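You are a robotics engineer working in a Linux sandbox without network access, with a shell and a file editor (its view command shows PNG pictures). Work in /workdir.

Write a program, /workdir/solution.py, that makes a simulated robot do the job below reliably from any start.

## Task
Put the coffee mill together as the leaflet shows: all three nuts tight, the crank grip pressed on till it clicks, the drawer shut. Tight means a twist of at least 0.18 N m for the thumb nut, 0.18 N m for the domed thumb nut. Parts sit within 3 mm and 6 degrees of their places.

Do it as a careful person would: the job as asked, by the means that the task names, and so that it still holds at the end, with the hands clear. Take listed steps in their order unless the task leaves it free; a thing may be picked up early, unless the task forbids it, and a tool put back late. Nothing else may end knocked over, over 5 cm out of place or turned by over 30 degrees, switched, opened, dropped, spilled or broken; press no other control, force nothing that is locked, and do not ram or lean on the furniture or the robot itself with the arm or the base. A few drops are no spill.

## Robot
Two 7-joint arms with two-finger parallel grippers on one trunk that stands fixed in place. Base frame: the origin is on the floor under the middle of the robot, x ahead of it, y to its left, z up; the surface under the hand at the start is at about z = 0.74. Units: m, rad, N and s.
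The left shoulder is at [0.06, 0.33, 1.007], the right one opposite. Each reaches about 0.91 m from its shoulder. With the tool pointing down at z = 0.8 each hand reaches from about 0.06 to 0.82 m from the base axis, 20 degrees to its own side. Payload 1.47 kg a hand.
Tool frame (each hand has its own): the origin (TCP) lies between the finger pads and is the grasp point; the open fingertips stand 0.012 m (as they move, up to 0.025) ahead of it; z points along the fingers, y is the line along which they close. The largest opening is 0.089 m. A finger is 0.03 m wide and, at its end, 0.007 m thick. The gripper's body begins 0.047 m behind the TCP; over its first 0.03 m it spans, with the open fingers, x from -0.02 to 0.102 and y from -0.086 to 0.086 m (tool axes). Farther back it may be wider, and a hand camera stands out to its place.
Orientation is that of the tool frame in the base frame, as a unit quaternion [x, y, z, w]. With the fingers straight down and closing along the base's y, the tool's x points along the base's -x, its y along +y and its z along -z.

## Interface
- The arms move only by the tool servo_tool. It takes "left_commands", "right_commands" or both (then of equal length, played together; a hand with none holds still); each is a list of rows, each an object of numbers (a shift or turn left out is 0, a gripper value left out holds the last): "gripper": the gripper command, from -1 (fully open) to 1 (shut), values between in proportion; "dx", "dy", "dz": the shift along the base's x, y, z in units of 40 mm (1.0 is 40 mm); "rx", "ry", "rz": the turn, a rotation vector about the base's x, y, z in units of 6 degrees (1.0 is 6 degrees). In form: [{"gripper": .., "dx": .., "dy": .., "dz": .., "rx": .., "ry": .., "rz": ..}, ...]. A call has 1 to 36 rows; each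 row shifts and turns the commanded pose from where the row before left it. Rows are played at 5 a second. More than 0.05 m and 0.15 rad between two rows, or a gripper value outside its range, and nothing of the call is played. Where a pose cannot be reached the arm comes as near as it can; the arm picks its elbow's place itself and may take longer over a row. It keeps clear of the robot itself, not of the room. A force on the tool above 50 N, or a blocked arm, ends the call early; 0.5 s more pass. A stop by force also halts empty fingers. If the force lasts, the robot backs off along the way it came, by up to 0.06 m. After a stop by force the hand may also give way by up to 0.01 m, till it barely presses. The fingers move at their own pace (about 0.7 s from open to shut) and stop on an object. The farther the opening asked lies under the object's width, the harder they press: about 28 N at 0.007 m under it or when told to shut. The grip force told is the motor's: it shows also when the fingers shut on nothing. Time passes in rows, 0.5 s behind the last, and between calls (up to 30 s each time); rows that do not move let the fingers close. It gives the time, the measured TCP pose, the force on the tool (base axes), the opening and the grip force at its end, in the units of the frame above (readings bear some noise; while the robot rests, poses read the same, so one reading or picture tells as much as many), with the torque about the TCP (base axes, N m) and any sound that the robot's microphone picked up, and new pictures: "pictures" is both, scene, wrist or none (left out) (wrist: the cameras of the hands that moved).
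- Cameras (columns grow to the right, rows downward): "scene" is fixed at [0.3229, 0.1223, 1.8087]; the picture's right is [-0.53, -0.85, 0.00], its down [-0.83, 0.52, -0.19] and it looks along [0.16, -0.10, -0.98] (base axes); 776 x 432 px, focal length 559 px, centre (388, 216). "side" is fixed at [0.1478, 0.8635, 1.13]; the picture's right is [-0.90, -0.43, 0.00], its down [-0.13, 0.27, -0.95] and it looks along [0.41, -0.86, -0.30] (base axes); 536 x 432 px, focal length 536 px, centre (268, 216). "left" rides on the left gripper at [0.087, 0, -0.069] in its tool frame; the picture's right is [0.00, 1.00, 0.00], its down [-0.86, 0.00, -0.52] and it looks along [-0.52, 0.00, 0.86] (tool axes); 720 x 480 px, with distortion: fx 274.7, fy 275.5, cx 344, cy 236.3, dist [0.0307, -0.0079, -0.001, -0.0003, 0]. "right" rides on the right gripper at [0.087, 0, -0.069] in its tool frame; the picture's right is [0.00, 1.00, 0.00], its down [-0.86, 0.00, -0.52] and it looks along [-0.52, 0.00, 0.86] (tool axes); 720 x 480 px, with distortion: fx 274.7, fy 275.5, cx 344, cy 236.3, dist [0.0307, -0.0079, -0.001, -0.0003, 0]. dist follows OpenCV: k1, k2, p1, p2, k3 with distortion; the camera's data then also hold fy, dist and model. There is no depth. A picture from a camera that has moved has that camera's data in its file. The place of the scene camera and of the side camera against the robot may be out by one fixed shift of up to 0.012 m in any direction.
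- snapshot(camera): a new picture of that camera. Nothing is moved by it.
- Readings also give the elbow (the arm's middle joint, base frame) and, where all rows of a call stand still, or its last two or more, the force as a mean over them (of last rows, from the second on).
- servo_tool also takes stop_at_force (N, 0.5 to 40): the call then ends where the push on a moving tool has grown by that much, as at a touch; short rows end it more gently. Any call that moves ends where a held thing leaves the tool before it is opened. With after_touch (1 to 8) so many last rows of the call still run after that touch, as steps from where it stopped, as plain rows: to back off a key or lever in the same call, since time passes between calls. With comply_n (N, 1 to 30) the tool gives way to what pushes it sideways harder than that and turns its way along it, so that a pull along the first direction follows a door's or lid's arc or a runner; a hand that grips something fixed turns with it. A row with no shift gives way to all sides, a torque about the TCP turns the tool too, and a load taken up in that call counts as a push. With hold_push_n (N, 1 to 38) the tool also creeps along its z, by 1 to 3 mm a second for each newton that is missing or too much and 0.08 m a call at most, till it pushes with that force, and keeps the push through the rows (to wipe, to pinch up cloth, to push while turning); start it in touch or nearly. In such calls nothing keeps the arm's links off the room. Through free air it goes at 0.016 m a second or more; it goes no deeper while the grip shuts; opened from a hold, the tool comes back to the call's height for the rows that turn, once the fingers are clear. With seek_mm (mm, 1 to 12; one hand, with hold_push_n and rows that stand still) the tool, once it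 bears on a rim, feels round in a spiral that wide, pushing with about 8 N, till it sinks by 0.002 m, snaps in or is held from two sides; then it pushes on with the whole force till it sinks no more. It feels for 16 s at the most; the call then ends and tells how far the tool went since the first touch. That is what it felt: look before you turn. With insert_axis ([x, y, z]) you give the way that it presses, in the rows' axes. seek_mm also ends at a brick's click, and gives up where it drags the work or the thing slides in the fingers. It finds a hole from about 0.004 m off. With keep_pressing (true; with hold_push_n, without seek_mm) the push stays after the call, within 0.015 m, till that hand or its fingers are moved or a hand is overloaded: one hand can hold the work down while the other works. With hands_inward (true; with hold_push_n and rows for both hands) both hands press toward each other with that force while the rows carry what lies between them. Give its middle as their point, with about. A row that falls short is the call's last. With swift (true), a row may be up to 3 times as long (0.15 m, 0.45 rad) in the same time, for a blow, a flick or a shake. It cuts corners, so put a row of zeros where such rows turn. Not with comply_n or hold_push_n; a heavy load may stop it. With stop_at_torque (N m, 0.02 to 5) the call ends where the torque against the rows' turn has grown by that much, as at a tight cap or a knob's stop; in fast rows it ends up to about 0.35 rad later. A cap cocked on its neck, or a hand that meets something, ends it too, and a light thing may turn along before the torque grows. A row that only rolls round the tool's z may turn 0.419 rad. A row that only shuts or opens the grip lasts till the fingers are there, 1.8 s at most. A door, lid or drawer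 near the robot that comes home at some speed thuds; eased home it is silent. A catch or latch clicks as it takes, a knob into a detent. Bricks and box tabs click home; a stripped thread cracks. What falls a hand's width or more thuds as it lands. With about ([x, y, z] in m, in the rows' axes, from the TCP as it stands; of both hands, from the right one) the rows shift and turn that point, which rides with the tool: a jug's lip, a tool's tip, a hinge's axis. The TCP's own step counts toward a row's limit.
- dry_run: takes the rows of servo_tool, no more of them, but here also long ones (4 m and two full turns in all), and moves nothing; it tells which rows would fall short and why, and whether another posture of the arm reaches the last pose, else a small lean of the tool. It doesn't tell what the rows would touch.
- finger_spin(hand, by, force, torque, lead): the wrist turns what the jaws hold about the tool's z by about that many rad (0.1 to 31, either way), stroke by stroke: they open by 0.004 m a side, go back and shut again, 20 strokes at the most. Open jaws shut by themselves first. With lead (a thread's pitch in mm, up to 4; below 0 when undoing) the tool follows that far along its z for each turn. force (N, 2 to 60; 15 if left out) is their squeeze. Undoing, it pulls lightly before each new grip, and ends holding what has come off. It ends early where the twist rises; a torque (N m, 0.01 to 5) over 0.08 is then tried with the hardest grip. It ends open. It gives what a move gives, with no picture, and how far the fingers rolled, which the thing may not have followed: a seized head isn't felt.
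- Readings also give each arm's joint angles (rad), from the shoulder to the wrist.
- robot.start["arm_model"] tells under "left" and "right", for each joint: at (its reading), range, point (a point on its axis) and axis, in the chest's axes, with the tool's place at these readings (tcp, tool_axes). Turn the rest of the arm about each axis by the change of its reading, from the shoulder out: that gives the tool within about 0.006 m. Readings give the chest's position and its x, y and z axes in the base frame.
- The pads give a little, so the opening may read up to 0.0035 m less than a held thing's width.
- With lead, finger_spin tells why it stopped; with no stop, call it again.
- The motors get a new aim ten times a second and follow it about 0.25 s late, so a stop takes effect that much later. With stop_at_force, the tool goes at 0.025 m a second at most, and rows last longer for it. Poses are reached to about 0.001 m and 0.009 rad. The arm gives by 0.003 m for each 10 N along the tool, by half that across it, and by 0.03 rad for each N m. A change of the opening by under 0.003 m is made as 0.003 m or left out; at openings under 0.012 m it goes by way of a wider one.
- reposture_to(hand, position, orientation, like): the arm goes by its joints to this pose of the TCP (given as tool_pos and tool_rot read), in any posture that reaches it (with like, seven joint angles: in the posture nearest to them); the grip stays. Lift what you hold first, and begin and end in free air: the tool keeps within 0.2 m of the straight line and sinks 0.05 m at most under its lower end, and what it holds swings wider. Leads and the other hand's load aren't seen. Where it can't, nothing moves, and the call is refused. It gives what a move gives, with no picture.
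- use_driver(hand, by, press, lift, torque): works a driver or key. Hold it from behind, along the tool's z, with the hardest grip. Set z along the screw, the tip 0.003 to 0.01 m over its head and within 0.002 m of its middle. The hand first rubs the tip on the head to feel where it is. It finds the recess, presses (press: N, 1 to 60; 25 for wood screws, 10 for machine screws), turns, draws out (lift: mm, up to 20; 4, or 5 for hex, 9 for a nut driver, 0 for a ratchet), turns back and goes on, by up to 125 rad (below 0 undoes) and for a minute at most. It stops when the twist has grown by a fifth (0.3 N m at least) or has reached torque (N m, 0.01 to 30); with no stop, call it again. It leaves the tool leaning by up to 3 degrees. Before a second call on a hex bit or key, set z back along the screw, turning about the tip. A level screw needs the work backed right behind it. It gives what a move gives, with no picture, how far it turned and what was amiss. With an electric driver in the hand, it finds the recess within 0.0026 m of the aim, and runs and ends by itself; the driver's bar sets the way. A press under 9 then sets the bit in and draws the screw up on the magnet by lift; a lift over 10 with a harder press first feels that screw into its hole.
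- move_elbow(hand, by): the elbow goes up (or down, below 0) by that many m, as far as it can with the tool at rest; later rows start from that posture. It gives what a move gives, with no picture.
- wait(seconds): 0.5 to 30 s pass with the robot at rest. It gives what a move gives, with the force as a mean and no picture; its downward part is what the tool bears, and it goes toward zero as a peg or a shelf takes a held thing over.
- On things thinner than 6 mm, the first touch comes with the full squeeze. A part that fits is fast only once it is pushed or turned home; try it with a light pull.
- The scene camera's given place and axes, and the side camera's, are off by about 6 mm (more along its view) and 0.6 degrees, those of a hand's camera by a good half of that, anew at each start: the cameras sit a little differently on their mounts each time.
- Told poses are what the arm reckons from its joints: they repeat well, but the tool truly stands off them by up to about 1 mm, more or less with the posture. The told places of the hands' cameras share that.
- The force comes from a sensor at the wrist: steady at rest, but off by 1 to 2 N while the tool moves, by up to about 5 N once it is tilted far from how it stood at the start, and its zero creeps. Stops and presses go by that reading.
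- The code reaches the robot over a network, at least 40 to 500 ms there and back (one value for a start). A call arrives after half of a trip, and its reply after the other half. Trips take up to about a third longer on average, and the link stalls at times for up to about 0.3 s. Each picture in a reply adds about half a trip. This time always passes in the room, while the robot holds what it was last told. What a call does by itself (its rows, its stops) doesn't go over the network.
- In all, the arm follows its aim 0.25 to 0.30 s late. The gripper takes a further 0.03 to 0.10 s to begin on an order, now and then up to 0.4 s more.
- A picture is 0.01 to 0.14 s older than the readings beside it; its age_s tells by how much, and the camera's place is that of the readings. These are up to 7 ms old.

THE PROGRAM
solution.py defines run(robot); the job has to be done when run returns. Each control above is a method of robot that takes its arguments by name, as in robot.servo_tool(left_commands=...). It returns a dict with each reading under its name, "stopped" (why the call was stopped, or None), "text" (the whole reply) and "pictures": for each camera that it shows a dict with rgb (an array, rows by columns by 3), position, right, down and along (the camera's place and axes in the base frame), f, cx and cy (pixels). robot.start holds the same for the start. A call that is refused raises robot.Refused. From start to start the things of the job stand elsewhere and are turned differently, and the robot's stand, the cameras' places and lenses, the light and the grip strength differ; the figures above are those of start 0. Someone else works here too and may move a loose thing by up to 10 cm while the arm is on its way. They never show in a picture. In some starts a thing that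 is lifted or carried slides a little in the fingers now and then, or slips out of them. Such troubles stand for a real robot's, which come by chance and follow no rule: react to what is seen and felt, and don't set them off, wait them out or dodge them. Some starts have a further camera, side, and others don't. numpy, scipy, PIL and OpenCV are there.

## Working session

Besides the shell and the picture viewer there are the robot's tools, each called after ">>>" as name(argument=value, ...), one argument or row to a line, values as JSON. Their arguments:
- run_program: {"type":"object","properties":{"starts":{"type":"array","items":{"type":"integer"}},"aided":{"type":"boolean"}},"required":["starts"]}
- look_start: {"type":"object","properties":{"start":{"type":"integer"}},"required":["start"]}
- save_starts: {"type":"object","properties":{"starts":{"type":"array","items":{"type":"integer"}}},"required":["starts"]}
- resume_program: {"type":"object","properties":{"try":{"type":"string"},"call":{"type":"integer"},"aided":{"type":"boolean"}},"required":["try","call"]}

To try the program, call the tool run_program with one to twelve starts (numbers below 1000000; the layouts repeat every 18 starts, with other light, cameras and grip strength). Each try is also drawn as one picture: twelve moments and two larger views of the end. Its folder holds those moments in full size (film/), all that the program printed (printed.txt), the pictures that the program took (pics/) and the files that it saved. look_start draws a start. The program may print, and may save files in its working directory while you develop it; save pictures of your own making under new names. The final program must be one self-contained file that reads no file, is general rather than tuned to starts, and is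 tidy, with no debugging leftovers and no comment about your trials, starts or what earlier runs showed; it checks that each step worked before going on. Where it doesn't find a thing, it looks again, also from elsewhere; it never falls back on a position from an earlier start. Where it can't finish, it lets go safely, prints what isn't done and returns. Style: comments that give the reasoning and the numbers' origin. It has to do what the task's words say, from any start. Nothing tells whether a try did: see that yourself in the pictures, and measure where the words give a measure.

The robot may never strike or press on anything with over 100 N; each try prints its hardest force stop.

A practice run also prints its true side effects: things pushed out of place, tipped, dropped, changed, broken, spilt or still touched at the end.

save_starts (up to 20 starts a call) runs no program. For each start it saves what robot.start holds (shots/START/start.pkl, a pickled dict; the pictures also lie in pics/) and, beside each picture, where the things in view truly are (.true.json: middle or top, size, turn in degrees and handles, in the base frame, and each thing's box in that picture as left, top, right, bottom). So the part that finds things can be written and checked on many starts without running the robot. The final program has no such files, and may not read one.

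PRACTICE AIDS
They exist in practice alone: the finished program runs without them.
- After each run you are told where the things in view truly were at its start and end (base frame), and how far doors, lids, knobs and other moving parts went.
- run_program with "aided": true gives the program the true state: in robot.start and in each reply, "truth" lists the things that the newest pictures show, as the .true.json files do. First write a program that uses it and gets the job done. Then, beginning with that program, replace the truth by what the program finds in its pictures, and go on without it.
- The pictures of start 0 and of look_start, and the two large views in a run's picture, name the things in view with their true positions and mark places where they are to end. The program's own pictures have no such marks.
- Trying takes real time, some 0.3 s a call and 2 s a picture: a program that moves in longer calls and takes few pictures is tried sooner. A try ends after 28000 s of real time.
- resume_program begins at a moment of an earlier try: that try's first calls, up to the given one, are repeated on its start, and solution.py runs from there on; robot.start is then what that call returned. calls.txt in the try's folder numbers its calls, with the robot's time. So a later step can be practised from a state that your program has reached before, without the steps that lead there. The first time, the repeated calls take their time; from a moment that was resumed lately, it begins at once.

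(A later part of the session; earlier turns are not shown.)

View /workdir/view/scenes0.png

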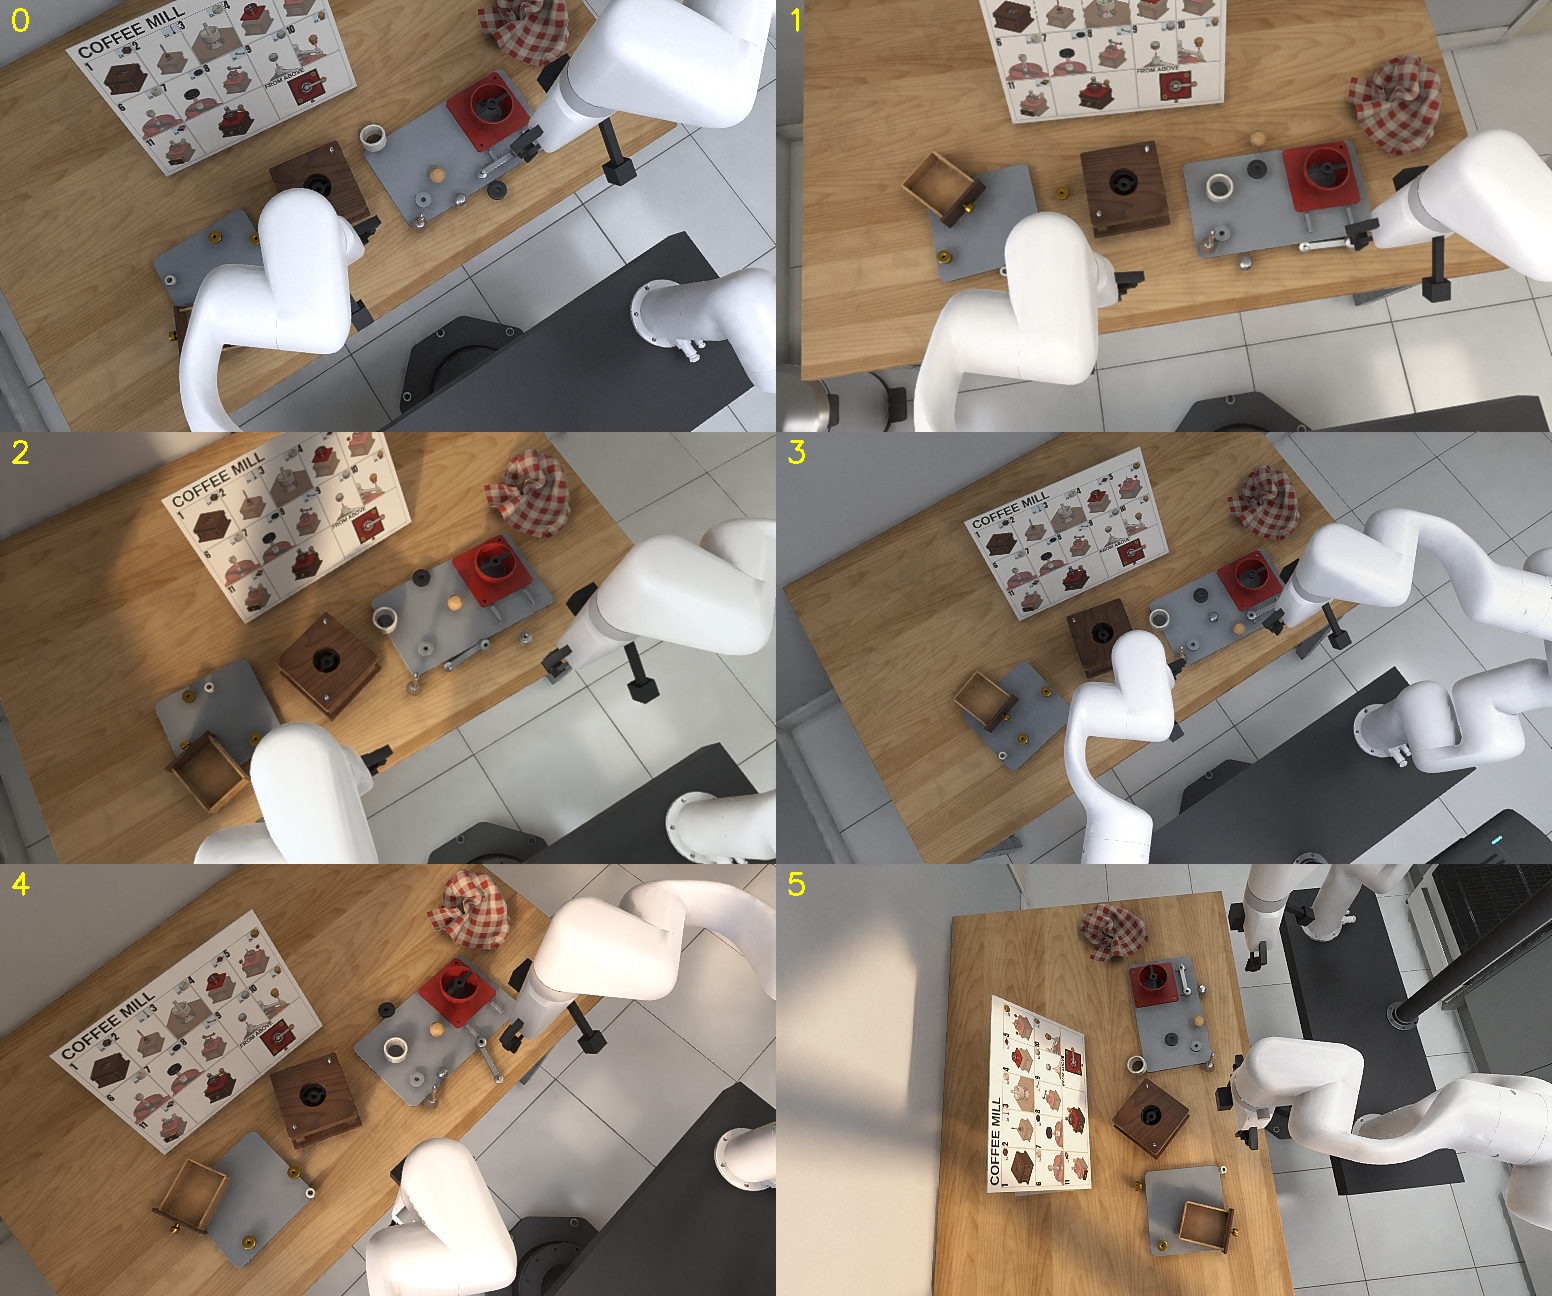

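View /workdir/view/scenes1.png

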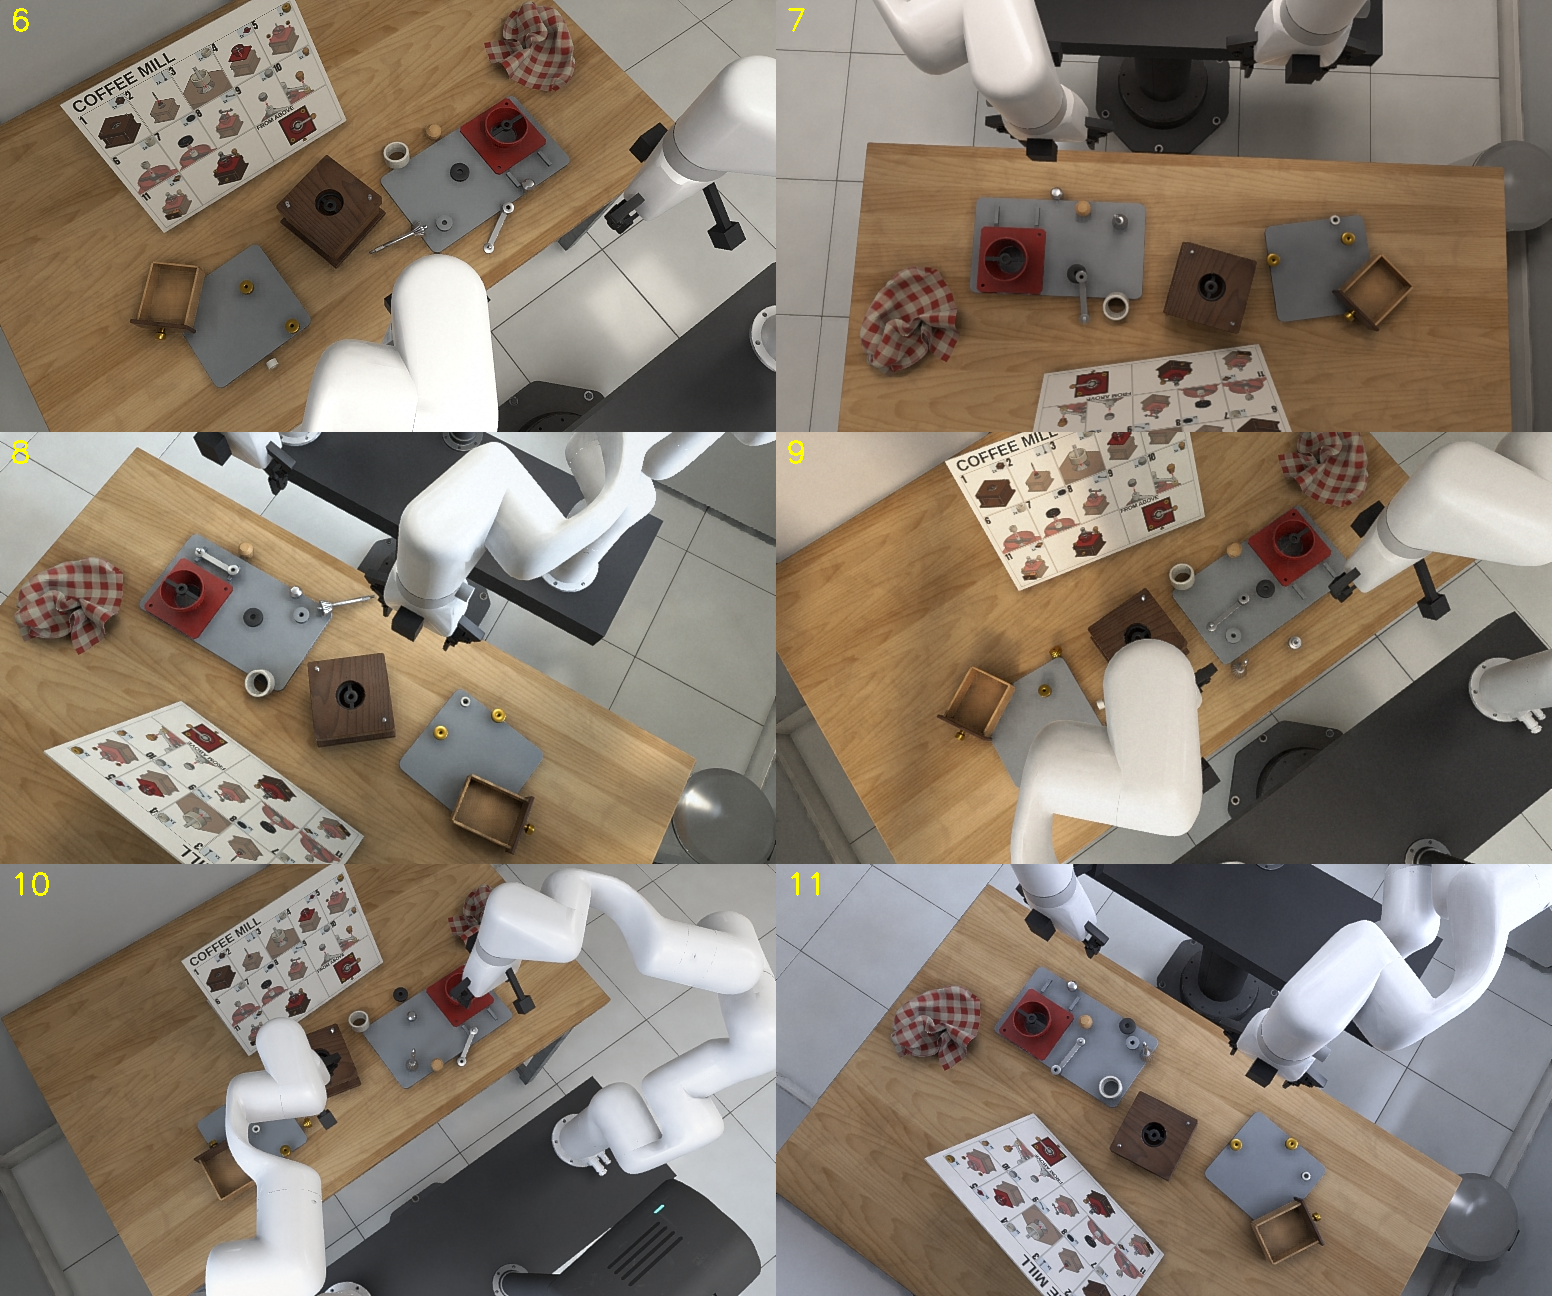

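View /workdir/view/scenes2.png

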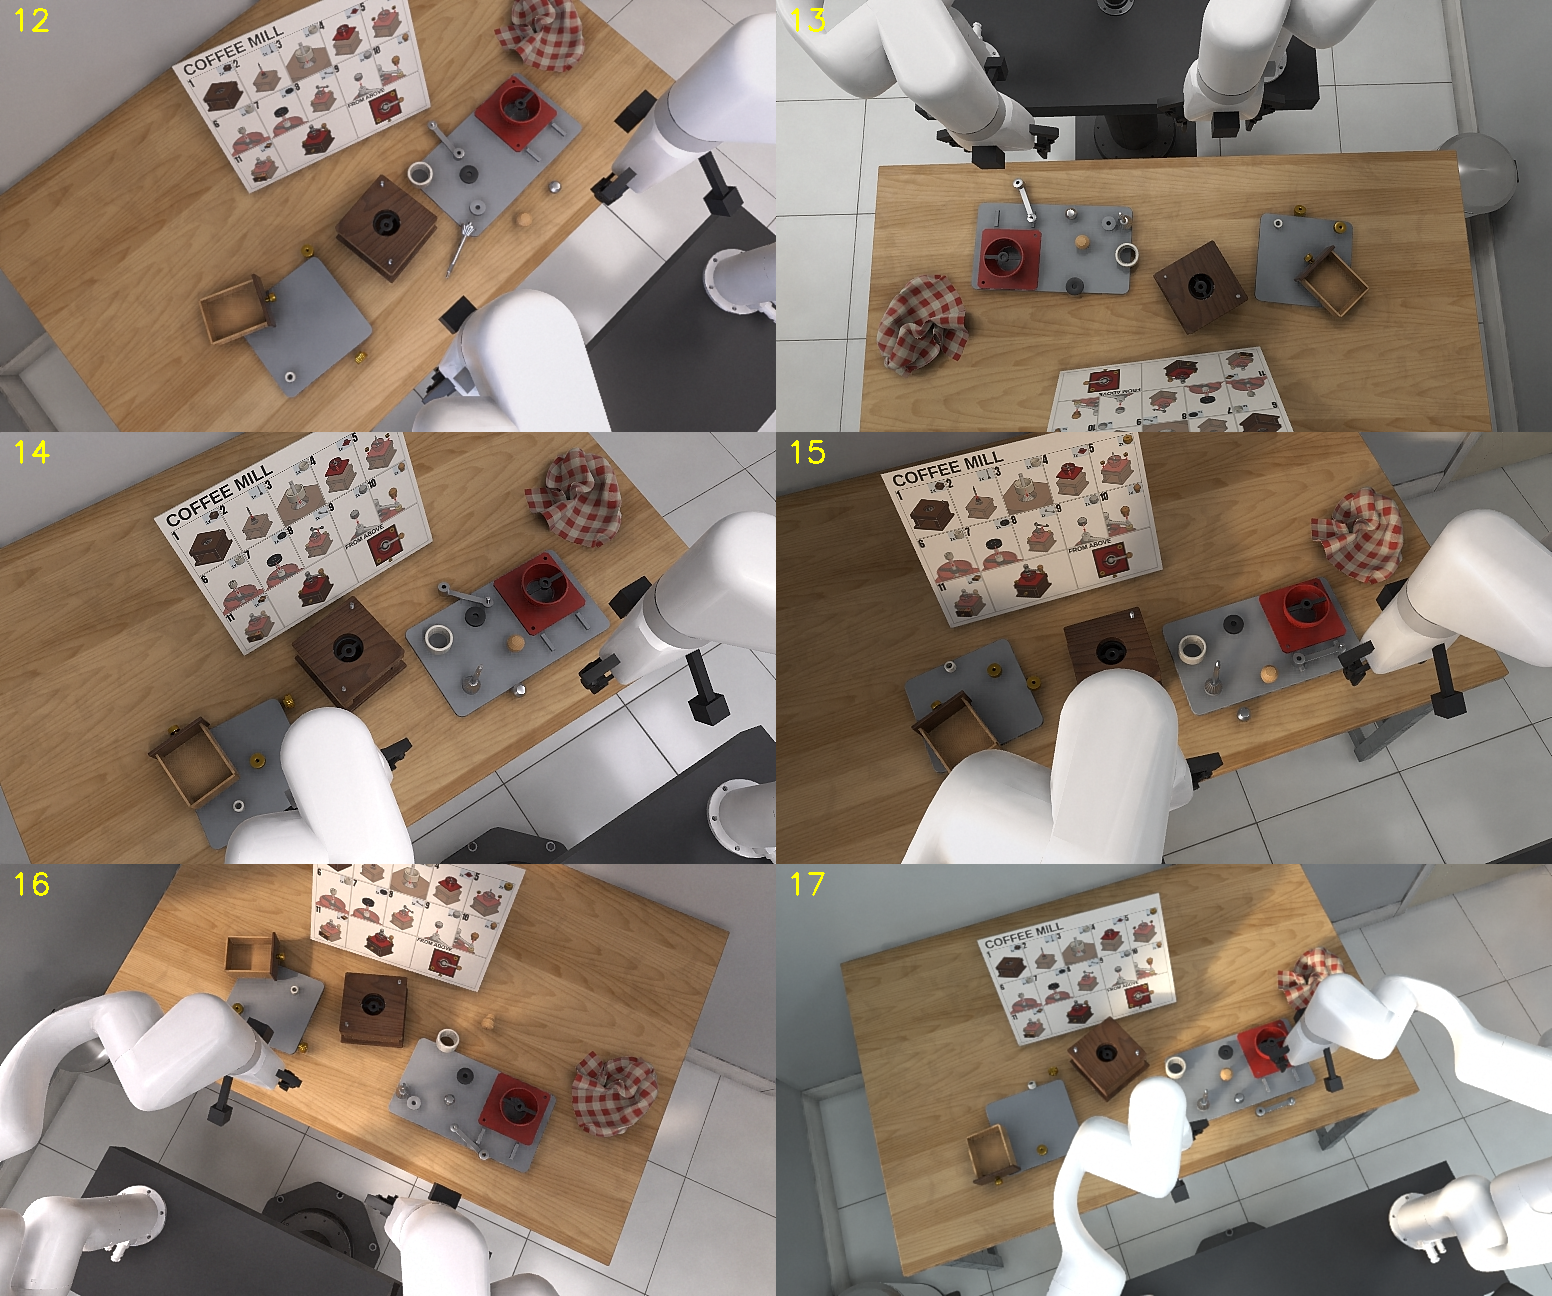

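```bash
cd /workdir; cat > dev/truth.py <<'E'
import json,glob
def truth(s):
    T={}
    for f in glob.glob(f'/workdir/shots/{s}/pics/*.true.json'):
        for t in json.load(open(f))['things']:
            T[(t['name'],tuple(t['centre']))]=t
    return [T[k] for k in sorted(T)]
if __name__=='__main__':
    for n in ['coffee mill body','burr spindle','ring burr','red hopper','thumb nut','white bush','thrust washer','crank','domed thumb nut','crank grip','grounds drawer']:
        print(n)
        for s in range(18):
            print('  ',s,' | '.join(f"{t['centre']} y{t['yaw']:.0f} t{t['tilt']} {t['foot_top_z']}" for t in truth(s) if t['name']==n))
    print({t['name'] for s in range(18) for t in truth(s)})
E
python3 dev/truth.py
```

```text
coffee mill body
   0 [0.597, 0.098, 0.791] y82 t0 [0.74, 0.842]
   1 [0.638, 0.201, 0.791] y-88 t0 [0.74, 0.842]
   2 [0.66, 0.114, 0.791] y108 t0 [0.74, 0.842]
   3 [0.604, 0.097, 0.791] y167 t0 [0.74, 0.842]
   4 [0.741, 0.214, 0.791] y-114 t0 [0.74, 0.842]
   5 [0.633, 0.224, 0.791] y47 t0 [0.74, 0.842]
   6 [0.718, 0.201, 0.791] y15 t0 [0.74, 0.842]
   7 [0.655, 0.114, 0.791] y167 t0 [0.74, 0.842]
   8 [0.532, 0.112, 0.791] y39 t0 [0.74, 0.842]
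   9 [0.546, 0.199, 0.791] y-89 t0 [0.74, 0.842]
   10 [0.553, 0.067, 0.791] y-103 t0 [0.74, 0.842]
   11 [0.635, 0.144, 0.791] y96 t0 [0.74, 0.842]
   12 [0.591, 0.102, 0.791] y98 t0 [0.74, 0.842]
   13 [0.581, 0.172, 0.791] y29 t0 [0.74, 0.842]
   14 [0.635, 0.095, 0.791] y-80 t0 [0.74, 0.842]
   15 [0.678, 0.241, 0.791] y-91 t0 [0.74, 0.842]
   16 [0.685, 0.053, 0.791] y110 t0 [0.74, 0.842]
   17 [0.666, 0.217, 0.791] y23 t0 [0.74, 0.842]
burr spindle
   0 [0.447, -0.031, 0.808] y-178 t0 [0.748, 0.867]
   1 [0.515, 0.064, 0.808] y31 t0 [0.748, 0.867]
   2 [0.546, -0.011, 0.8] y163 t0 [0.74, 0.859]
   3 [0.464, -0.033, 0.808] y-80 t0 [0.748, 0.867]
   4 [0.583, 0.04, 0.8] y6 t0 [0.74, 0.859]
   5 [0.464, 0.092, 0.8] y-126 t0 [0.74, 0.859]
   6 [0.608, 0.127, 0.754] y132 t101 [0.723, 0.785]
   7 [0.535, -0.065, 0.809] y-90 t0 [0.749, 0.868]
   8 [0.367, -0.004, 0.754] y-120 t101 [0.72, 0.788]
   9 [0.389, 0.068, 0.8] y18 t0 [0.74, 0.859]
   10 [0.435, -0.115, 0.809] y-90 t0 [0.749, 0.868]
   11 [0.492, 0.028, 0.808] y180 t0 [0.748, 0.867]
   12 [0.469, 0.023, 0.754] y26 t101 [0.723, 0.785]
   13 [0.438, 0.016, 0.808] y28 t0 [0.748, 0.867]
   14 [0.485, -0.065, 0.809] y-90 t0 [0.749, 0.868]
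   15 [0.585, 0.085, 0.809] y-90 t0 [0.749, 0.868]
   16 [0.546, -0.082, 0.808] y13 t0 [0.748, 0.867]
   17 [0.485, 0.035, 0.809] y-90 t0 [0.749, 0.868]
ring burr
   0 [0.642, -0.049, 0.758] y78 t17 [0.738, 0.779]
   1 [0.621, 0.024, 0.76] y170 t0 [0.748, 0.772]
   2 [0.695, -0.031, 0.76] y13 t0 [0.748, 0.772]
   3 [0.577, -0.044, 0.76] y65 t0 [0.748, 0.772]
   4 [0.714, 0.015, 0.76] y13 t0 [0.748, 0.772]
   5 [0.658, 0.07, 0.756] y158 t11 [0.738, 0.775]
   6 [0.753, 0.027, 0.757] y-159 t11 [0.738, 0.775]
   7 [0.699, -0.064, 0.757] y63 t13 [0.738, 0.776]
   8 [0.589, -0.055, 0.759] y70 t19 [0.737, 0.782]
   9 [0.611, 0.048, 0.758] y160 t15 [0.738, 0.778]
   10 [0.604, -0.074, 0.756] y28 t11 [0.738, 0.775]
   11 [0.598, 0.003, 0.76] y-26 t0 [0.748, 0.772]
   12 [0.631, -0.026, 0.76] y-177 t0 [0.748, 0.772]
   13 [0.509, 0.021, 0.76] y132 t0 [0.748, 0.772]
   14 [0.585, -0.06, 0.76] y-90 t0 [0.748, 0.772]
   15 [0.663, 0.097, 0.76] y-30 t0 [0.748, 0.772]
   16 [0.698, -0.126, 0.757] y-162 t14 [0.738, 0.776]
   17 [0.596, 0.066, 0.76] y46 t0 [0.748, 0.772]
red hopper
   0 [0.568, -0.275, 0.772] y-90 t0 [0.748, 0.796]
   1 [0.618, -0.175, 0.772] y-90 t0 [0.748, 0.796]
   2 [0.683, -0.284, 0.772] y-91 t0 [0.748, 0.796]
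   3 [0.541, -0.295, 0.772] y-96 t0 [0.748, 0.796]
   4 [0.721, -0.183, 0.772] y-90 t0 [0.748, 0.796]
   5 [0.589, -0.174, 0.772] y-86 t0 [0.748, 0.796]
   6 [0.668, -0.175, 0.772] y-90 t0 [0.748, 0.796]
   7 [0.618, -0.275, 0.772] y-90 t0 [0.748, 0.796]
   8 [0.518, -0.275, 0.772] y-90 t0 [0.748, 0.796]
   9 [0.537, -0.174, 0.772] y-90 t0 [0.748, 0.796]
   10 [0.518, -0.325, 0.772] y-90 t0 [0.748, 0.796]
   11 [0.568, -0.225, 0.772] y-90 t0 [0.748, 0.796]
   12 [0.596, -0.272, 0.772] y-88 t0 [0.748, 0.796]
   13 [0.51, -0.233, 0.772] y-93 t0 [0.748, 0.796]
   14 [0.568, -0.275, 0.772] y-90 t0 [0.748, 0.796]
   15 [0.668, -0.125, 0.772] y-90 t0 [0.748, 0.796]
   16 [0.618, -0.325, 0.772] y-90 t0 [0.748, 0.796]
   17 [0.568, -0.175, 0.772] y-90 t0 [0.748, 0.796]
thumb nut
   0 [0.591, 0.246, 0.756] y-65 t0 [0.748, 0.764] | [0.636, 0.311, 0.756] y-63 t0 [0.748, 0.764]
   1 [0.568, 0.543, 0.756] y102 t0 [0.748, 0.764] | [0.66, 0.32, 0.748] y-27 t0 [0.74, 0.756]
   2 [0.609, 0.301, 0.756] y164 t0 [0.748, 0.764] | [0.75, 0.378, 0.756] y80 t0 [0.748, 0.764]
   3 [0.507, 0.385, 0.756] y-12 t0 [0.748, 0.764] | [0.575, 0.282, 0.756] y-13 t0 [0.748, 0.764]
   4 [0.627, 0.487, 0.756] y152 t0 [0.748, 0.764] | [0.668, 0.34, 0.756] y-159 t0 [0.748, 0.764]
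   5 [0.638, 0.528, 0.756] y-110 t0 [0.748, 0.764] | [0.682, 0.385, 0.752] y-95 t90 [0.737, 0.767]
   6 [0.583, 0.375, 0.756] y20 t0 [0.748, 0.764] | [0.691, 0.405, 0.756] y-177 t0 [0.748, 0.764]
   7 [0.551, 0.385, 0.756] y-74 t0 [0.748, 0.764] | [0.599, 0.238, 0.756] y74 t0 [0.748, 0.764]
   8 [0.414, 0.356, 0.756] y-125 t0 [0.748, 0.764] | [0.496, 0.28, 0.756] y98 t0 [0.748, 0.764]
   9 [0.577, 0.404, 0.756] y111 t0 [0.748, 0.764] | [0.63, 0.344, 0.751] y76 t51 [0.734, 0.768]
   10 [0.433, 0.249, 0.756] y-11 t0 [0.748, 0.764] | [0.46, 0.172, 0.752] y174 t90 [0.734, 0.77]
   11 [0.485, 0.403, 0.756] y-124 t0 [0.748, 0.764] | [0.553, 0.303, 0.756] y-143 t0 [0.748, 0.764]
   12 [0.449, 0.3, 0.752] y93 t90 [0.737, 0.767] | [0.669, 0.241, 0.748] y-125 t0 [0.74, 0.756]
   13 [0.423, 0.396, 0.751] y-165 t33 [0.736, 0.766] | [0.462, 0.478, 0.756] y-111 t0 [0.748, 0.764]
   14 [0.561, 0.317, 0.756] y-168 t0 [0.748, 0.764] | [0.627, 0.225, 0.752] y173 t90 [0.737, 0.767]
   15 [0.695, 0.388, 0.749] y-6 t11 [0.739, 0.76] | [0.739, 0.448, 0.756] y124 t0 [0.748, 0.764]
   16 [0.546, 0.169, 0.752] y6 t90 [0.737, 0.767] | [0.563, 0.346, 0.756] y-153 t0 [0.748, 0.764]
   17 [0.508, 0.436, 0.756] y-172 t0 [0.748, 0.764] | [0.691, 0.356, 0.752] y-87 t90 [0.737, 0.767]
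white bush
   0 [0.61, 0.423, 0.754] y25 t0 [0.748, 0.76]
   1 [0.529, 0.438, 0.75] y108 t34 [0.739, 0.761]
   2 [0.747, 0.336, 0.754] y-97 t0 [0.748, 0.76]
   3 [0.5, 0.443, 0.754] y64 t0 [0.748, 0.76]
   4 [0.616, 0.343, 0.754] y-126 t0 [0.748, 0.76]
   5 [0.468, 0.368, 0.75] y59 t35 [0.738, 0.762]
   6 [0.55, 0.439, 0.749] y-93 t90 [0.736, 0.762]
   7 [0.514, 0.36, 0.754] y-140 t0 [0.748, 0.76]
   8 [0.421, 0.291, 0.754] y174 t0 [0.748, 0.76]
   9 [0.493, 0.33, 0.749] y-11 t90 [0.736, 0.762]
   10 [0.516, 0.278, 0.754] y-176 t0 [0.748, 0.76]
   11 [0.527, 0.464, 0.754] y-24 t0 [0.748, 0.76]
   12 [0.51, 0.418, 0.754] y82 t0 [0.748, 0.76]
   13 [0.449, 0.346, 0.754] y39 t0 [0.748, 0.76]
   14 [0.512, 0.378, 0.754] y-91 t0 [0.748, 0.76]
   15 [0.775, 0.523, 0.754] y83 t0 [0.748, 0.76]
   16 [0.66, 0.247, 0.754] y-153 t0 [0.748, 0.76]
   17 [0.677, 0.415, 0.75] y102 t36 [0.739, 0.761]
thrust washer
   0 [0.425, -0.2, 0.744] y-95 t0 [0.74, 0.748]
   1 [0.65, -0.056, 0.752] y96 t0 [0.748, 0.756]
   2 [0.742, -0.146, 0.752] y116 t0 [0.748, 0.756]
   3 [0.575, -0.168, 0.752] y-96 t0 [0.748, 0.756]
   4 [0.799, -0.041, 0.749] y141 t16 [0.738, 0.76]
   5 [0.556, 0.002, 0.752] y9 t0 [0.748, 0.756]
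   6 [0.653, -0.054, 0.752] y87 t0 [0.748, 0.756]
   7 [0.64, -0.145, 0.752] y-90 t0 [0.748, 0.756]
   8 [0.487, -0.143, 0.752] y130 t0 [0.748, 0.756]
   9 [0.493, -0.077, 0.752] y87 t0 [0.748, 0.756]
   10 [0.609, -0.205, 0.744] y-86 t0 [0.74, 0.748]
   11 [0.458, -0.047, 0.752] y-110 t0 [0.748, 0.756]
   12 [0.566, -0.103, 0.752] y118 t0 [0.748, 0.756]
   13 [0.572, -0.092, 0.752] y45 t0 [0.748, 0.756]
   14 [0.59, -0.145, 0.752] y-90 t0 [0.748, 0.756]
   15 [0.69, 0.005, 0.752] y-90 t0 [0.748, 0.756]
   16 [0.64, -0.195, 0.752] y-90 t0 [0.748, 0.756]
   17 [0.595, -0.068, 0.752] y-69 t0 [0.748, 0.756]
crank
   0 [0.468, -0.23, 0.765] y92 t8 [0.748, 0.782]
   1 [0.483, -0.156, 0.753] y88 t21 [0.74, 0.767]
   2 [0.549, -0.136, 0.754] y95 t32 [0.739, 0.768]
   3 [0.454, -0.279, 0.764] y-96 t0 [0.755, 0.774]
   4 [0.561, -0.114, 0.754] y161 t5 [0.74, 0.768]
   5 [0.5, -0.172, 0.764] y-86 t0 [0.755, 0.774]
   6 [0.519, -0.043, 0.754] y119 t8 [0.739, 0.768]
   7 [0.685, -0.129, 0.76] y6 t12 [0.739, 0.78]
   8 [0.43, -0.267, 0.764] y-90 t0 [0.755, 0.774]
   9 [0.497, 0.017, 0.757] y95 t0 [0.748, 0.767]
   10 [0.396, -0.254, 0.759] y-58 t12 [0.739, 0.78]
   11 [0.59, -0.118, 0.757] y176 t0 [0.748, 0.767]
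   12 [0.652, -0.12, 0.757] y-5 t0 [0.748, 0.767]
   13 [0.383, -0.201, 0.759] y22 t11 [0.739, 0.779]
   14 [0.634, -0.152, 0.758] y-141 t11 [0.739, 0.777]
   15 [0.58, -0.117, 0.764] y-90 t0 [0.755, 0.774]
   16 [0.508, -0.26, 0.757] y70 t0 [0.748, 0.767]
   17 [0.423, -0.131, 0.749] y-89 t0 [0.74, 0.759]
domed thumb nut
   0 [0.446, -0.125, 0.759] y116 t0 [0.748, 0.77]
   1 [0.473, 0.001, 0.751] y63 t0 [0.74, 0.762]
   2 [0.523, -0.258, 0.751] y-114 t173 [0.738, 0.764]
   3 [0.508, -0.16, 0.759] y-100 t0 [0.748, 0.77]
   4 [0.61, -0.02, 0.759] y76 t0 [0.748, 0.77]
   5 [0.451, -0.143, 0.752] y176 t9 [0.739, 0.765]
   6 [0.552, -0.143, 0.759] y25 t0 [0.748, 0.77]
   7 [0.483, -0.194, 0.752] y153 t9 [0.739, 0.766]
   8 [0.402, -0.099, 0.759] y-172 t0 [0.748, 0.77]
   9 [0.37, -0.055, 0.751] y-135 t173 [0.738, 0.764]
   10 [0.539, -0.189, 0.759] y-66 t0 [0.748, 0.77]
   11 [0.45, -0.206, 0.759] y66 t0 [0.748, 0.77]
   12 [0.429, -0.211, 0.751] y51 t0 [0.74, 0.762]
   13 [0.416, -0.1, 0.759] y160 t0 [0.748, 0.77]
   14 [0.433, -0.132, 0.752] y-92 t9 [0.739, 0.765]
   15 [0.52, 0.052, 0.751] y35 t0 [0.74, 0.762]
   16 [0.574, -0.184, 0.759] y129 t0 [0.748, 0.77]
   17 [0.469, -0.053, 0.759] y-160 t0 [0.748, 0.77]
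crank grip
   0 [0.509, -0.112, 0.765] y163 t0 [0.748, 0.782]
   1 [0.709, -0.069, 0.757] y-76 t0 [0.74, 0.774]
   2 [0.655, -0.172, 0.765] y170 t0 [0.748, 0.782]
   3 [0.446, -0.192, 0.765] y-10 t0 [0.748, 0.782]
   4 [0.685, -0.08, 0.765] y75 t0 [0.748, 0.782]
   5 [0.478, -0.036, 0.765] y28 t0 [0.748, 0.782]
   6 [0.752, -0.063, 0.757] y164 t0 [0.74, 0.774]
   7 [0.513, -0.137, 0.765] y57 t0 [0.748, 0.782]
   8 [0.378, -0.235, 0.757] y-30 t0 [0.74, 0.774]
   9 [0.594, -0.071, 0.765] y-7 t0 [0.748, 0.782]
   10 [0.398, -0.162, 0.765] y-80 t0 [0.748, 0.782]
   11 [0.505, -0.128, 0.765] y19 t0 [0.748, 0.782]
   12 [0.424, -0.113, 0.757] y120 t0 [0.74, 0.774]
   13 [0.48, -0.073, 0.765] y131 t0 [0.748, 0.782]
   14 [0.506, -0.172, 0.765] y-108 t0 [0.748, 0.782]
   15 [0.571, -0.015, 0.765] y97 t0 [0.748, 0.782]
   16 [0.778, -0.195, 0.755] y-93 t87 [0.735, 0.774]
   17 [0.535, -0.045, 0.765] y-90 t0 [0.748, 0.782]
grounds drawer
   0 [0.49, 0.403, 0.772] y159 t0 [0.748, 0.796]
   1 [0.692, 0.53, 0.772] y-46 t0 [0.748, 0.796]
   2 [0.601, 0.403, 0.772] y104 t0 [0.748, 0.796]
   3 [0.625, 0.41, 0.772] y-70 t0 [0.748, 0.796]
   4 [0.761, 0.514, 0.772] y-158 t0 [0.748, 0.796]
   5 [0.521, 0.496, 0.772] y-109 t0 [0.748, 0.796]
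   6 [0.743, 0.53, 0.772] y-131 t0 [0.748, 0.796]
   7 [0.656, 0.425, 0.772] y46 t0 [0.748, 0.796]
   8 [0.571, 0.43, 0.772] y-173 t0 [0.748, 0.796]
   9 [0.624, 0.527, 0.772] y-151 t0 [0.748, 0.796]
   10 [0.477, 0.379, 0.772] y87 t0 [0.748, 0.796]
   11 [0.643, 0.489, 0.771] y-122 t6 [0.739, 0.803]
   12 [0.662, 0.405, 0.772] y-21 t0 [0.748, 0.796]
   13 [0.572, 0.443, 0.772] y-48 t0 [0.748, 0.796]
   14 [0.615, 0.406, 0.772] y96 t0 [0.748, 0.796]
   15 [0.641, 0.531, 0.772] y112 t0 [0.748, 0.796]
   16 [0.691, 0.362, 0.772] y24 t0 [0.748, 0.796]
   17 [0.527, 0.549, 0.771] y-89 t8 [0.74, 0.801]
{'red napkin', 'crank grip', 'white bush', 'burr spindle', 'domed thumb nut', 'crank', 'thumb nut', 'grounds drawer', 'ring burr', 'grey drying board', 'coffee mill leaflet', 'coffee mill body', 'thrust washer', 'red hopper'}
```

```bash
cd /workdir; python3 - <<'E'
import sys; sys.path.insert(0,'dev')
from truth import truth
for s in range(18):
    for t in truth(s):
        if t['name'] in('coffee mill leaflet','red napkin','grey drying board'): print(s,t['name'],t['centre'],t['size'],t['yaw'],t['tilt'],t['foot_top_z'])
import numpy as np
for s in range(18):
    b=[t for t in truth(s) if t['name']=='coffee mill body'][0]
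    print(s,[k for t in truth(s) for k in t if k not in('name','centre','size','yaw','tilt','foot_top_z','box')])
E
```

```text
0 grey drying board [0.54, -0.185, 0.748] [0.34, 0.19, 0.017] -90.0 0 [0.74, 0.757]
0 grey drying board [0.57, 0.34, 0.744] [0.2, 0.19, 0.008] -90.0 0 [0.74, 0.748]
1 grey drying board [0.59, -0.085, 0.748] [0.34, 0.19, 0.017] -90.0 0 [0.74, 0.757]
1 grey drying board [0.629, 0.468, 0.744] [0.2, 0.19, 0.008] -84.0 0 [0.74, 0.748]
2 grey drying board [0.656, -0.193, 0.748] [0.34, 0.19, 0.017] -91.0 0 [0.74, 0.757]
3 grey drying board [0.522, -0.203, 0.748] [0.34, 0.19, 0.017] -96.0 0 [0.74, 0.757]
4 grey drying board [0.693, -0.093, 0.748] [0.34, 0.19, 0.017] -90.0 0 [0.74, 0.757]
4 grey drying board [0.7, 0.438, 0.744] [0.2, 0.19, 0.008] -88.0 0 [0.74, 0.748]
5 grey drying board [0.554, -0.086, 0.748] [0.34, 0.19, 0.017] -86.0 0 [0.74, 0.757]
5 grey drying board [0.572, 0.453, 0.744] [0.2, 0.19, 0.008] -91.0 0 [0.74, 0.748]
6 grey drying board [0.64, -0.085, 0.748] [0.34, 0.19, 0.017] -90.0 0 [0.74, 0.757]
7 grey drying board [0.59, -0.185, 0.748] [0.34, 0.19, 0.017] -90.0 0 [0.74, 0.757]
8 coffee mill leaflet [0.802, 0.038, 0.873] [0.42, 0.193, 0.265] -94.0 0 [0.74, 1.005]
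8 grey drying board [0.49, -0.185, 0.748] [0.34, 0.19, 0.017] -90.0 0 [0.74, 0.757]
8 grey drying board [0.507, 0.352, 0.744] [0.2, 0.19, 0.008] -98.0 0 [0.74, 0.748]
9 grey drying board [0.508, -0.084, 0.748] [0.34, 0.19, 0.017] -90.0 0 [0.74, 0.757]
9 grey drying board [0.535, 0.445, 0.744] [0.2, 0.19, 0.008] -94.0 0 [0.74, 0.748]
10 coffee mill leaflet [0.795, -0.006, 0.873] [0.42, 0.193, 0.265] -87.0 0 [0.74, 1.005]
10 grey drying board [0.49, -0.235, 0.748] [0.34, 0.19, 0.017] -90.0 0 [0.74, 0.757]
10 grey drying board [0.52, 0.29, 0.744] [0.2, 0.19, 0.008] -90.0 0 [0.74, 0.748]
11 grey drying board [0.54, -0.135, 0.748] [0.34, 0.19, 0.017] -90.0 0 [0.74, 0.757]
11 grey drying board [0.566, 0.388, 0.744] [0.2, 0.19, 0.008] -98.0 0 [0.74, 0.748]
12 grey drying board [0.564, -0.183, 0.748] [0.34, 0.19, 0.017] -88.0 0 [0.74, 0.757]
13 grey drying board [0.487, -0.142, 0.748] [0.34, 0.19, 0.017] -93.0 0 [0.74, 0.757]
14 grey drying board [0.54, -0.185, 0.748] [0.34, 0.19, 0.017] -90.0 0 [0.74, 0.757]
14 grey drying board [0.559, 0.344, 0.744] [0.2, 0.19, 0.008] -93.0 0 [0.74, 0.748]
15 grey drying board [0.64, -0.035, 0.748] [0.34, 0.19, 0.017] -90.0 0 [0.74, 0.757]
16 grey drying board [0.609, 0.286, 0.744] [0.2, 0.19, 0.008] -87.0 0 [0.74, 0.748]
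17 grey drying board [0.54, -0.085, 0.748] [0.34, 0.19, 0.017] -90.0 0 [0.74, 0.757]Traceback (most recent call last):
  File "<stdin>", line 5, in <module>
KeyError: 'size'
```

>>> look_start(
  start=6,
)

```text
t: 0.0
left_tool_pos: [0.3884, 0.2518, 1.0899]
left_tool_rot: [-0.001, 1.0, 0.001, 0.001]
left_wrist_force: [0.0, 0.0, 0.0]
left_ft_torque: [0.0, 0.0, 0.0]
left_gripper_width: 0.0888
left_gripper_force: 0.1
left_joint angles: [1.447, -0.803, -0.771, 2.1, -0.531, 1.667, -2.342]
left_elbow: [0.0731, 0.5181, 1.238]
right_tool_pos: [0.3764, -0.1065, 1.0756]
right_tool_rot: [-0.002, 1.0, -0.001, 0.0]
right_wrist_force: [0.0, 0.0, 0.0]
right_ft_torque: [0.0, 0.0, 0.0]
right_gripper_width: 0.0888
right_gripper_force: 0.1
right_joint angles: [0.995, -0.328, -0.316, 2.044, -0.103, 1.414, -2.435]
right_elbow: [0.048, -0.3791, 1.2998]
chest position: [-0.0, -0.0001, 1.0069]
chest axes: [[1.0, 0.0004, 0.0], [-0.0004, 1.0, 0.0], [0.0, 0.0, 1.0]]
pictures: runs/002_start6/pics/000_scene.png, runs/002_start6/pics/000_right.png, runs/002_start6/pics/000_left.png, runs/002_start6/pics/000_side.png
```

```bash
cd /workdir; cat > dev/lib0.py <<'E'
import numpy as np, cv2, pickle, math
from scipy.spatial.transform import Rotation as Rot
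DOWN=np.array([[-1.,0,0],[0,1,0],[0,0,-1]])
def Rz(a): return Rot.from_rotvec([0,0,a]).as_matrix()
def Ry(a): return Rot.from_rotvec([0,a,0]).as_matrix()
def Rx(a): return Rot.from_rotvec([a,0,0]).as_matrix()
D=np.radians
CAM=np.array([0.087,0,-0.069])
class Bot:
    def __init__(s,robot):
        s.r=robot; s.last=robot.start; s.n=0
        s.truth=robot.start.get('truth')
    def pose(s,h):
        return np.array(s.last[h+'_tool_pos']),Rot.from_quat(s.last[h+'_tool_rot']).as_matrix()
    def take(s,o):
        for k,v in o.items(): s.last[k]=v
        return o
    def rows(s,h,p,R,g=None,step=0.04,turn=0.14,nmin=1):
        p0,R0=s.pose(h)
        d=np.array(p)-p0; w=Rot.from_matrix(R@R0.T).as_rotvec()
        n=max(nmin,int(np.ceil(np.linalg.norm(d)/step)),int(np.ceil(np.linalg.norm(w)/turn)))
        row=dict(zip(('dx','dy','dz'),map(float,d/n/0.04))); row.update(zip(('rx','ry','rz'),map(float,w/n/D(6))))
        if g is not None: row['gripper']=g
        return [dict(row) for _ in range(n)]
    def move(s,h,p,R=None,g=None,step=0.04,turn=0.14,nmin=1,**kw):
        if R is None: R=s.pose(h)[1]
        rows=s.rows(h,p,R,g,step,turn,nmin)
        while rows:
            o=s.take(s.r.servo_tool(**{h+'_commands':rows[:36]},**kw)); rows=rows[36:]
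            if o['stopped']: print('stopped',o['stopped']); break
        q,Q=s.pose(h)
        print(h,'to',np.round(p,4),'err',np.round((q-p)*1000,1),np.round(np.degrees(Rot.from_matrix(Q@R.T).as_rotvec()),1),'F',o[h+'_wrist_force'],'T',o[h+'_ft_torque'],'w',o[h+'_gripper_width'],'t',o['t'])
        return o
    def snap(s,cam,name=None):
        o=s.r.snapshot(camera=cam); pic=o['pictures'][cam]
        if 'truth' in o: s.truth=o['truth']
        if name:
            cv2.imwrite(name+'.png',pic['rgb'][:,:,::-1]); pickle.dump((pic,o.get('truth'),s.last),open(name+'.pkl','wb')) if False else pickle.dump((pic,o.get('truth'),{k:v for k,v in s.last.items() if k!='pictures'}),open(name+'.pkl','wb'))
        return pic
    def look(s,h,target,R,dist,name,off=0.0):
        along=R@np.array([-0.52,0,0.855]); down=R@np.array([-0.855,0,-0.52])
        c=np.array(target)-along*dist+down*off
        s.move(h,c-R@CAM,R)
        return s.snap(h,name)
E
cat > dev/e1.py <<'E'
def run(robot):
    b=Bot(robot)
    print(robot.start['truth'])
    c=np.array([0.802,0.038,0.873]); yaw=D(-4)
    u=Rz(yaw)@np.array([0,1.,0]); v=Rz(yaw)@np.array([0.59,0,0.81])
    b.move('left',[0.35,0.45,1.08],DOWN)
    R=Rz(yaw)@Ry(D(-23))@DOWN
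    k=0
    for j in (0.09,0.0,-0.08):
        for i in (-0.12,0,0.12):
            b.look('right',c+u*i+v*j,R,0.17,f'leaf{k}',off=0.045); k+=1
    print(b.last['text'])
E
cat dev/lib0.py dev/e1.py > solution.py
```

```text
(no output)
```

>>> run_program(
  starts=[8],
  aided=true,
)

```text
start 8: the program ran to its end; ended at 27 s after 19 calls; force stops 0; side effects: none; picture: runs/003_start8/film.png
truly, at the start (base frame, m): coffee mill body middle [0.532, 0.112, 0.791], turned 39.0 degrees; burr spindle middle [0.367, -0.004, 0.754], turned -120.0 degrees; ring burr middle [0.589, -0.055, 0.759], turned 70.0 degrees; red hopper middle [0.518, -0.275, 0.772], turned -90.0 degrees; white bush middle [0.421, 0.291, 0.754], turned 174.0 degrees; thrust washer middle [0.487, -0.143, 0.752], turned 130.0 degrees; crank middle [0.43, -0.267, 0.764], turned -90.0 degrees; grounds drawer middle [0.571, 0.43, 0.772], turned -173.0 degrees; thumb nut middle [0.496, 0.28, 0.756], turned 98.0 degrees; thumb nut middle [0.414, 0.356, 0.756], turned -125.0 degrees; domed thumb nut middle [0.402, -0.099, 0.759], turned -172.0 degrees; crank grip middle [0.378, -0.235, 0.757], turned -30.0 degrees; grey drying board middle [0.507, 0.352, 0.744], turned -98.0 degrees; grey drying board middle [0.49, -0.185, 0.748], turned -90.0 degrees; coffee mill leaflet middle [0.802, 0.038, 0.873], turned -94.0 degrees
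truly, at the end (base frame, m): coffee mill body middle [0.532, 0.112, 0.791], turned 39.0 degrees; burr spindle middle [0.367, -0.004, 0.754], turned -120.0 degrees; ring burr middle [0.589, -0.055, 0.759], turned 70.0 degrees; red hopper middle [0.518, -0.275, 0.772], turned -90.0 degrees; white bush middle [0.421, 0.291, 0.754], turned 174.0 degrees; thrust washer middle [0.487, -0.143, 0.752], turned 130.0 degrees; crank middle [0.43, -0.267, 0.764], turned -90.0 degrees; grounds drawer middle [0.571, 0.43, 0.772], turned -173.0 degrees; thumb nut middle [0.496, 0.28, 0.756], turned 98.0 degrees; thumb nut middle [0.414, 0.356, 0.756], turned -125.0 degrees; domed thumb nut middle [0.402, -0.099, 0.759], turned -172.0 degrees; crank grip middle [0.378, -0.235, 0.757], turned -30.0 degrees; coffee mill leaflet middle [0.802, 0.038, 0.873], turned -94.0 degrees; grey drying board middle [0.507, 0.352, 0.744], turned -98.0 degrees; grey drying board middle [0.49, -0.185, 0.748], turned -90.0 degrees
'centre': [0.49, -0.185, 0.748], 'size': [0.34, 0.19, 0.017], 'yaw': -90.0, 'tilt': 0, 'foot_top_z': [0.74, 0.757]}, {'name': 'coffee mill leaflet', 'centre': [0.802, 0.038, 0.873], 'size': [0.42, 0.193, 0.265], 'yaw': -94.0, 'tilt': 0, 'foot_top_z': [0.74, 1.005]}]
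left to [0.35 0.45 1.08] err [ 0.  -1.   0.8] [0. 0. 0.] F [-0.1, -0.1, -0.1] T [0.02, -0.01, -0.01] w 0.0889 t 3.2
right to [ 0.8418 -0.0851  1.0522] err [-77.9 -10.3   3.3] [0.3 3.8 0.8] F [-0.2, 0.6, -0.6] T [-0.08, -0.06, -0.03] w 0.0889 t 6.6
right to [0.8501 0.0346 1.0522] err [ -86.9 -128.2    4.1] [0.3 3.6 0.6] F [-0.1, 0.5, -0.4] T [-0.06, -0.03, -0.02] w 0.0889 t 8.9
right to [0.8585 0.1543 1.0522] err [ -94.5 -245.     4.2] [0.4 3.4 0.7] F [-0.1, 0.1, 0.1] T [0.0, -0.02, 0.0] w 0.0889 t 10.8
right to [ 0.7888 -0.0814  0.9793] err [ 0.3 -0.1 -0.9] [-0.3  0.  -0.3] F [-0.1, 0.1, -0.4] T [-0.01, -0.04, 0.0] w 0.0889 t 13.4
right to [0.7972 0.0383 0.9793] err [ -6.9 -84.7  -0.1] [-0.2 -0.3  0.1] F [-0.5, 0.1, 0.2] T [0.0, -0.06, 0.0] w 0.0889 t 15.6
right to [0.8055 0.158  0.9793] err [ -15.6 -204.2   -1.1] [-0.3 -0.2  0.1] F [-0.3, -0.4, -0.2] T [0.06, -0.06, 0.02] w 0.0889 t 17.6
right to [ 0.7417 -0.0781  0.9145] err [-0.1  1.1  0.7] [0.2 0.1 0.2] F [-0.1, 0.0, -0.4] T [0.02, -0.03, 0.0] w 0.0889 t 20.4
right to [0.7501 0.0416 0.9145] err [ 0.4 -1.7  0.5] [-0.  -0.4 -0.1] F [-0.1, -0.1, -0.1] T [0.03, -0.02, 0.01] w 0.0889 t 23.6
right to [0.7584 0.1613 0.9145] err [  -8.2 -106.8   -1.9] [-0.1 -0.3 -0. ] F [-0.3, 0.0, -0.6] T [-0.01, -0.06, 0.01] w 0.0889 t 25.8
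t: 25.8
left_tool_pos: [0.3504, 0.4491, 1.0803]
left_tool_rot: [0.0, 1.0, 0.0, 0.0]
left_wrist_force: [0.0, 0.1, 0.0]
left_ft_torque: [-0.02, -0.01, 0.01]
left_gripper_width: 0.0889
left_gripper_force: 0.1
left_joint angles: [0.712, -0.838, -0.693, 2.19, -0.496, 1.648, -2.978]
left_elbow: [-0.0621, 0.48, 1.2329]
right_tool_pos: [0.7502, 0.0545, 0.9126]
right_tool_rot: [0.034, 0.979, -0.008, 0.202]
right_wrist_force: [-0.3, 0.0, -0.6]
right_ft_torque: [-0.01, -0.06, 0.01]
right_gripper_width: 0.0889
right_gripper_force: 0.1
right_joint angles: [0.604, 1.292, -0.223, 0.283, -0.03, 1.246, -2.489]
right_elbow: [0.3098, -0.1708, 1.0389]
right hand out of reach, approached as far as the arm can: row 1 (row 1: the arm is stretched; short by 0.016 m and 0.0 rad)
right joints allow a turn about the tool's z of: [5.585, -0.524]
chest position: [0.0002, -0.0, 1.0071]
chest axes: [[1.0, 0.0, -0.0001], [0.0, 1.0, 0.0], [0.0001, 0.0, 1.0]]
```

```bash
cd /workdir; ls runs/003_start8 runs/003_start8/*; cat runs/003_start8/calls.txt | cut -c1-200 | head; python3 - <<'E'
import cv2,numpy as np,glob
ims=[cv2.imread(glob.glob(f'/workdir/runs/003_start8/**/leaf{k}.png',recursive=True)[0])[::-1,::-1] for k in (0,3,4,6,7,8)]
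cv2.imwrite('/workdir/view/a.png',np.vstack([np.hstack(ims[i:i+2]) for i in (0,2,4)]))
E
```

```text
runs/003_start8/calls.txt
runs/003_start8/film.png
runs/003_start8/leaf0.pkl
runs/003_start8/leaf0.png
runs/003_start8/leaf1.pkl
runs/003_start8/leaf1.png
runs/003_start8/leaf2.pkl
runs/003_start8/leaf2.png
runs/003_start8/leaf3.pkl
runs/003_start8/leaf3.png
runs/003_start8/leaf4.pkl
runs/003_start8/leaf4.png
runs/003_start8/leaf5.pkl
runs/003_start8/leaf5.png
runs/003_start8/leaf6.pkl
runs/003_start8/leaf6.png
runs/003_start8/leaf7.pkl
runs/003_start8/leaf7.png
runs/003_start8/leaf8.pkl
runs/003_start8/leaf8.png
runs/003_start8/printed.txt
runs/003_start8/solution.py

runs/003_start8:
calls.txt
film
film.png
leaf0.pkl
leaf0.png
leaf1.pkl
leaf1.png
leaf2.pkl
leaf2.png
leaf3.pkl
leaf3.png
leaf4.pkl
leaf4.png
leaf5.pkl
leaf5.png
leaf6.pkl
leaf6.png
leaf7.pkl
leaf7.png
leaf8.pkl
leaf8.png
pics
printed.txt
solution.py

runs/003_start8/film:
00_0s.png
01_0s.png
02_7s.png
03_7s.png
04_13s.png
05_13s.png
06_20s.png
07_20s.png
08_26s.png
09_26s.png
10_27s.png
11_27s.png

runs/003_start8/pics:
000_left.json
000_left.png
000_right.json
000_right.png
000_scene.json
000_scene.png
000_side.json
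000_side.png
004_right.json
004_right.png
006_right.json
006_right.png
008_right.json
008_right.png
011_right.json
011_right.png
013_right.json
013_right.png
015_right.json
015_right.png
018_right.json
018_right.png
020_right.json
020_right.png
023_right.json
023_right.png
1 3.2 s servo_tool
2 6.6 s servo_tool
3 7.1 s snapshot
4 8.9 s servo_tool
5 9.4 s snapshot
6 10.8 s servo_tool
7 11.3 s snapshot
8 13.4 s servo_tool
9 13.9 s snapshot
10 15.6 s servo_tool
```

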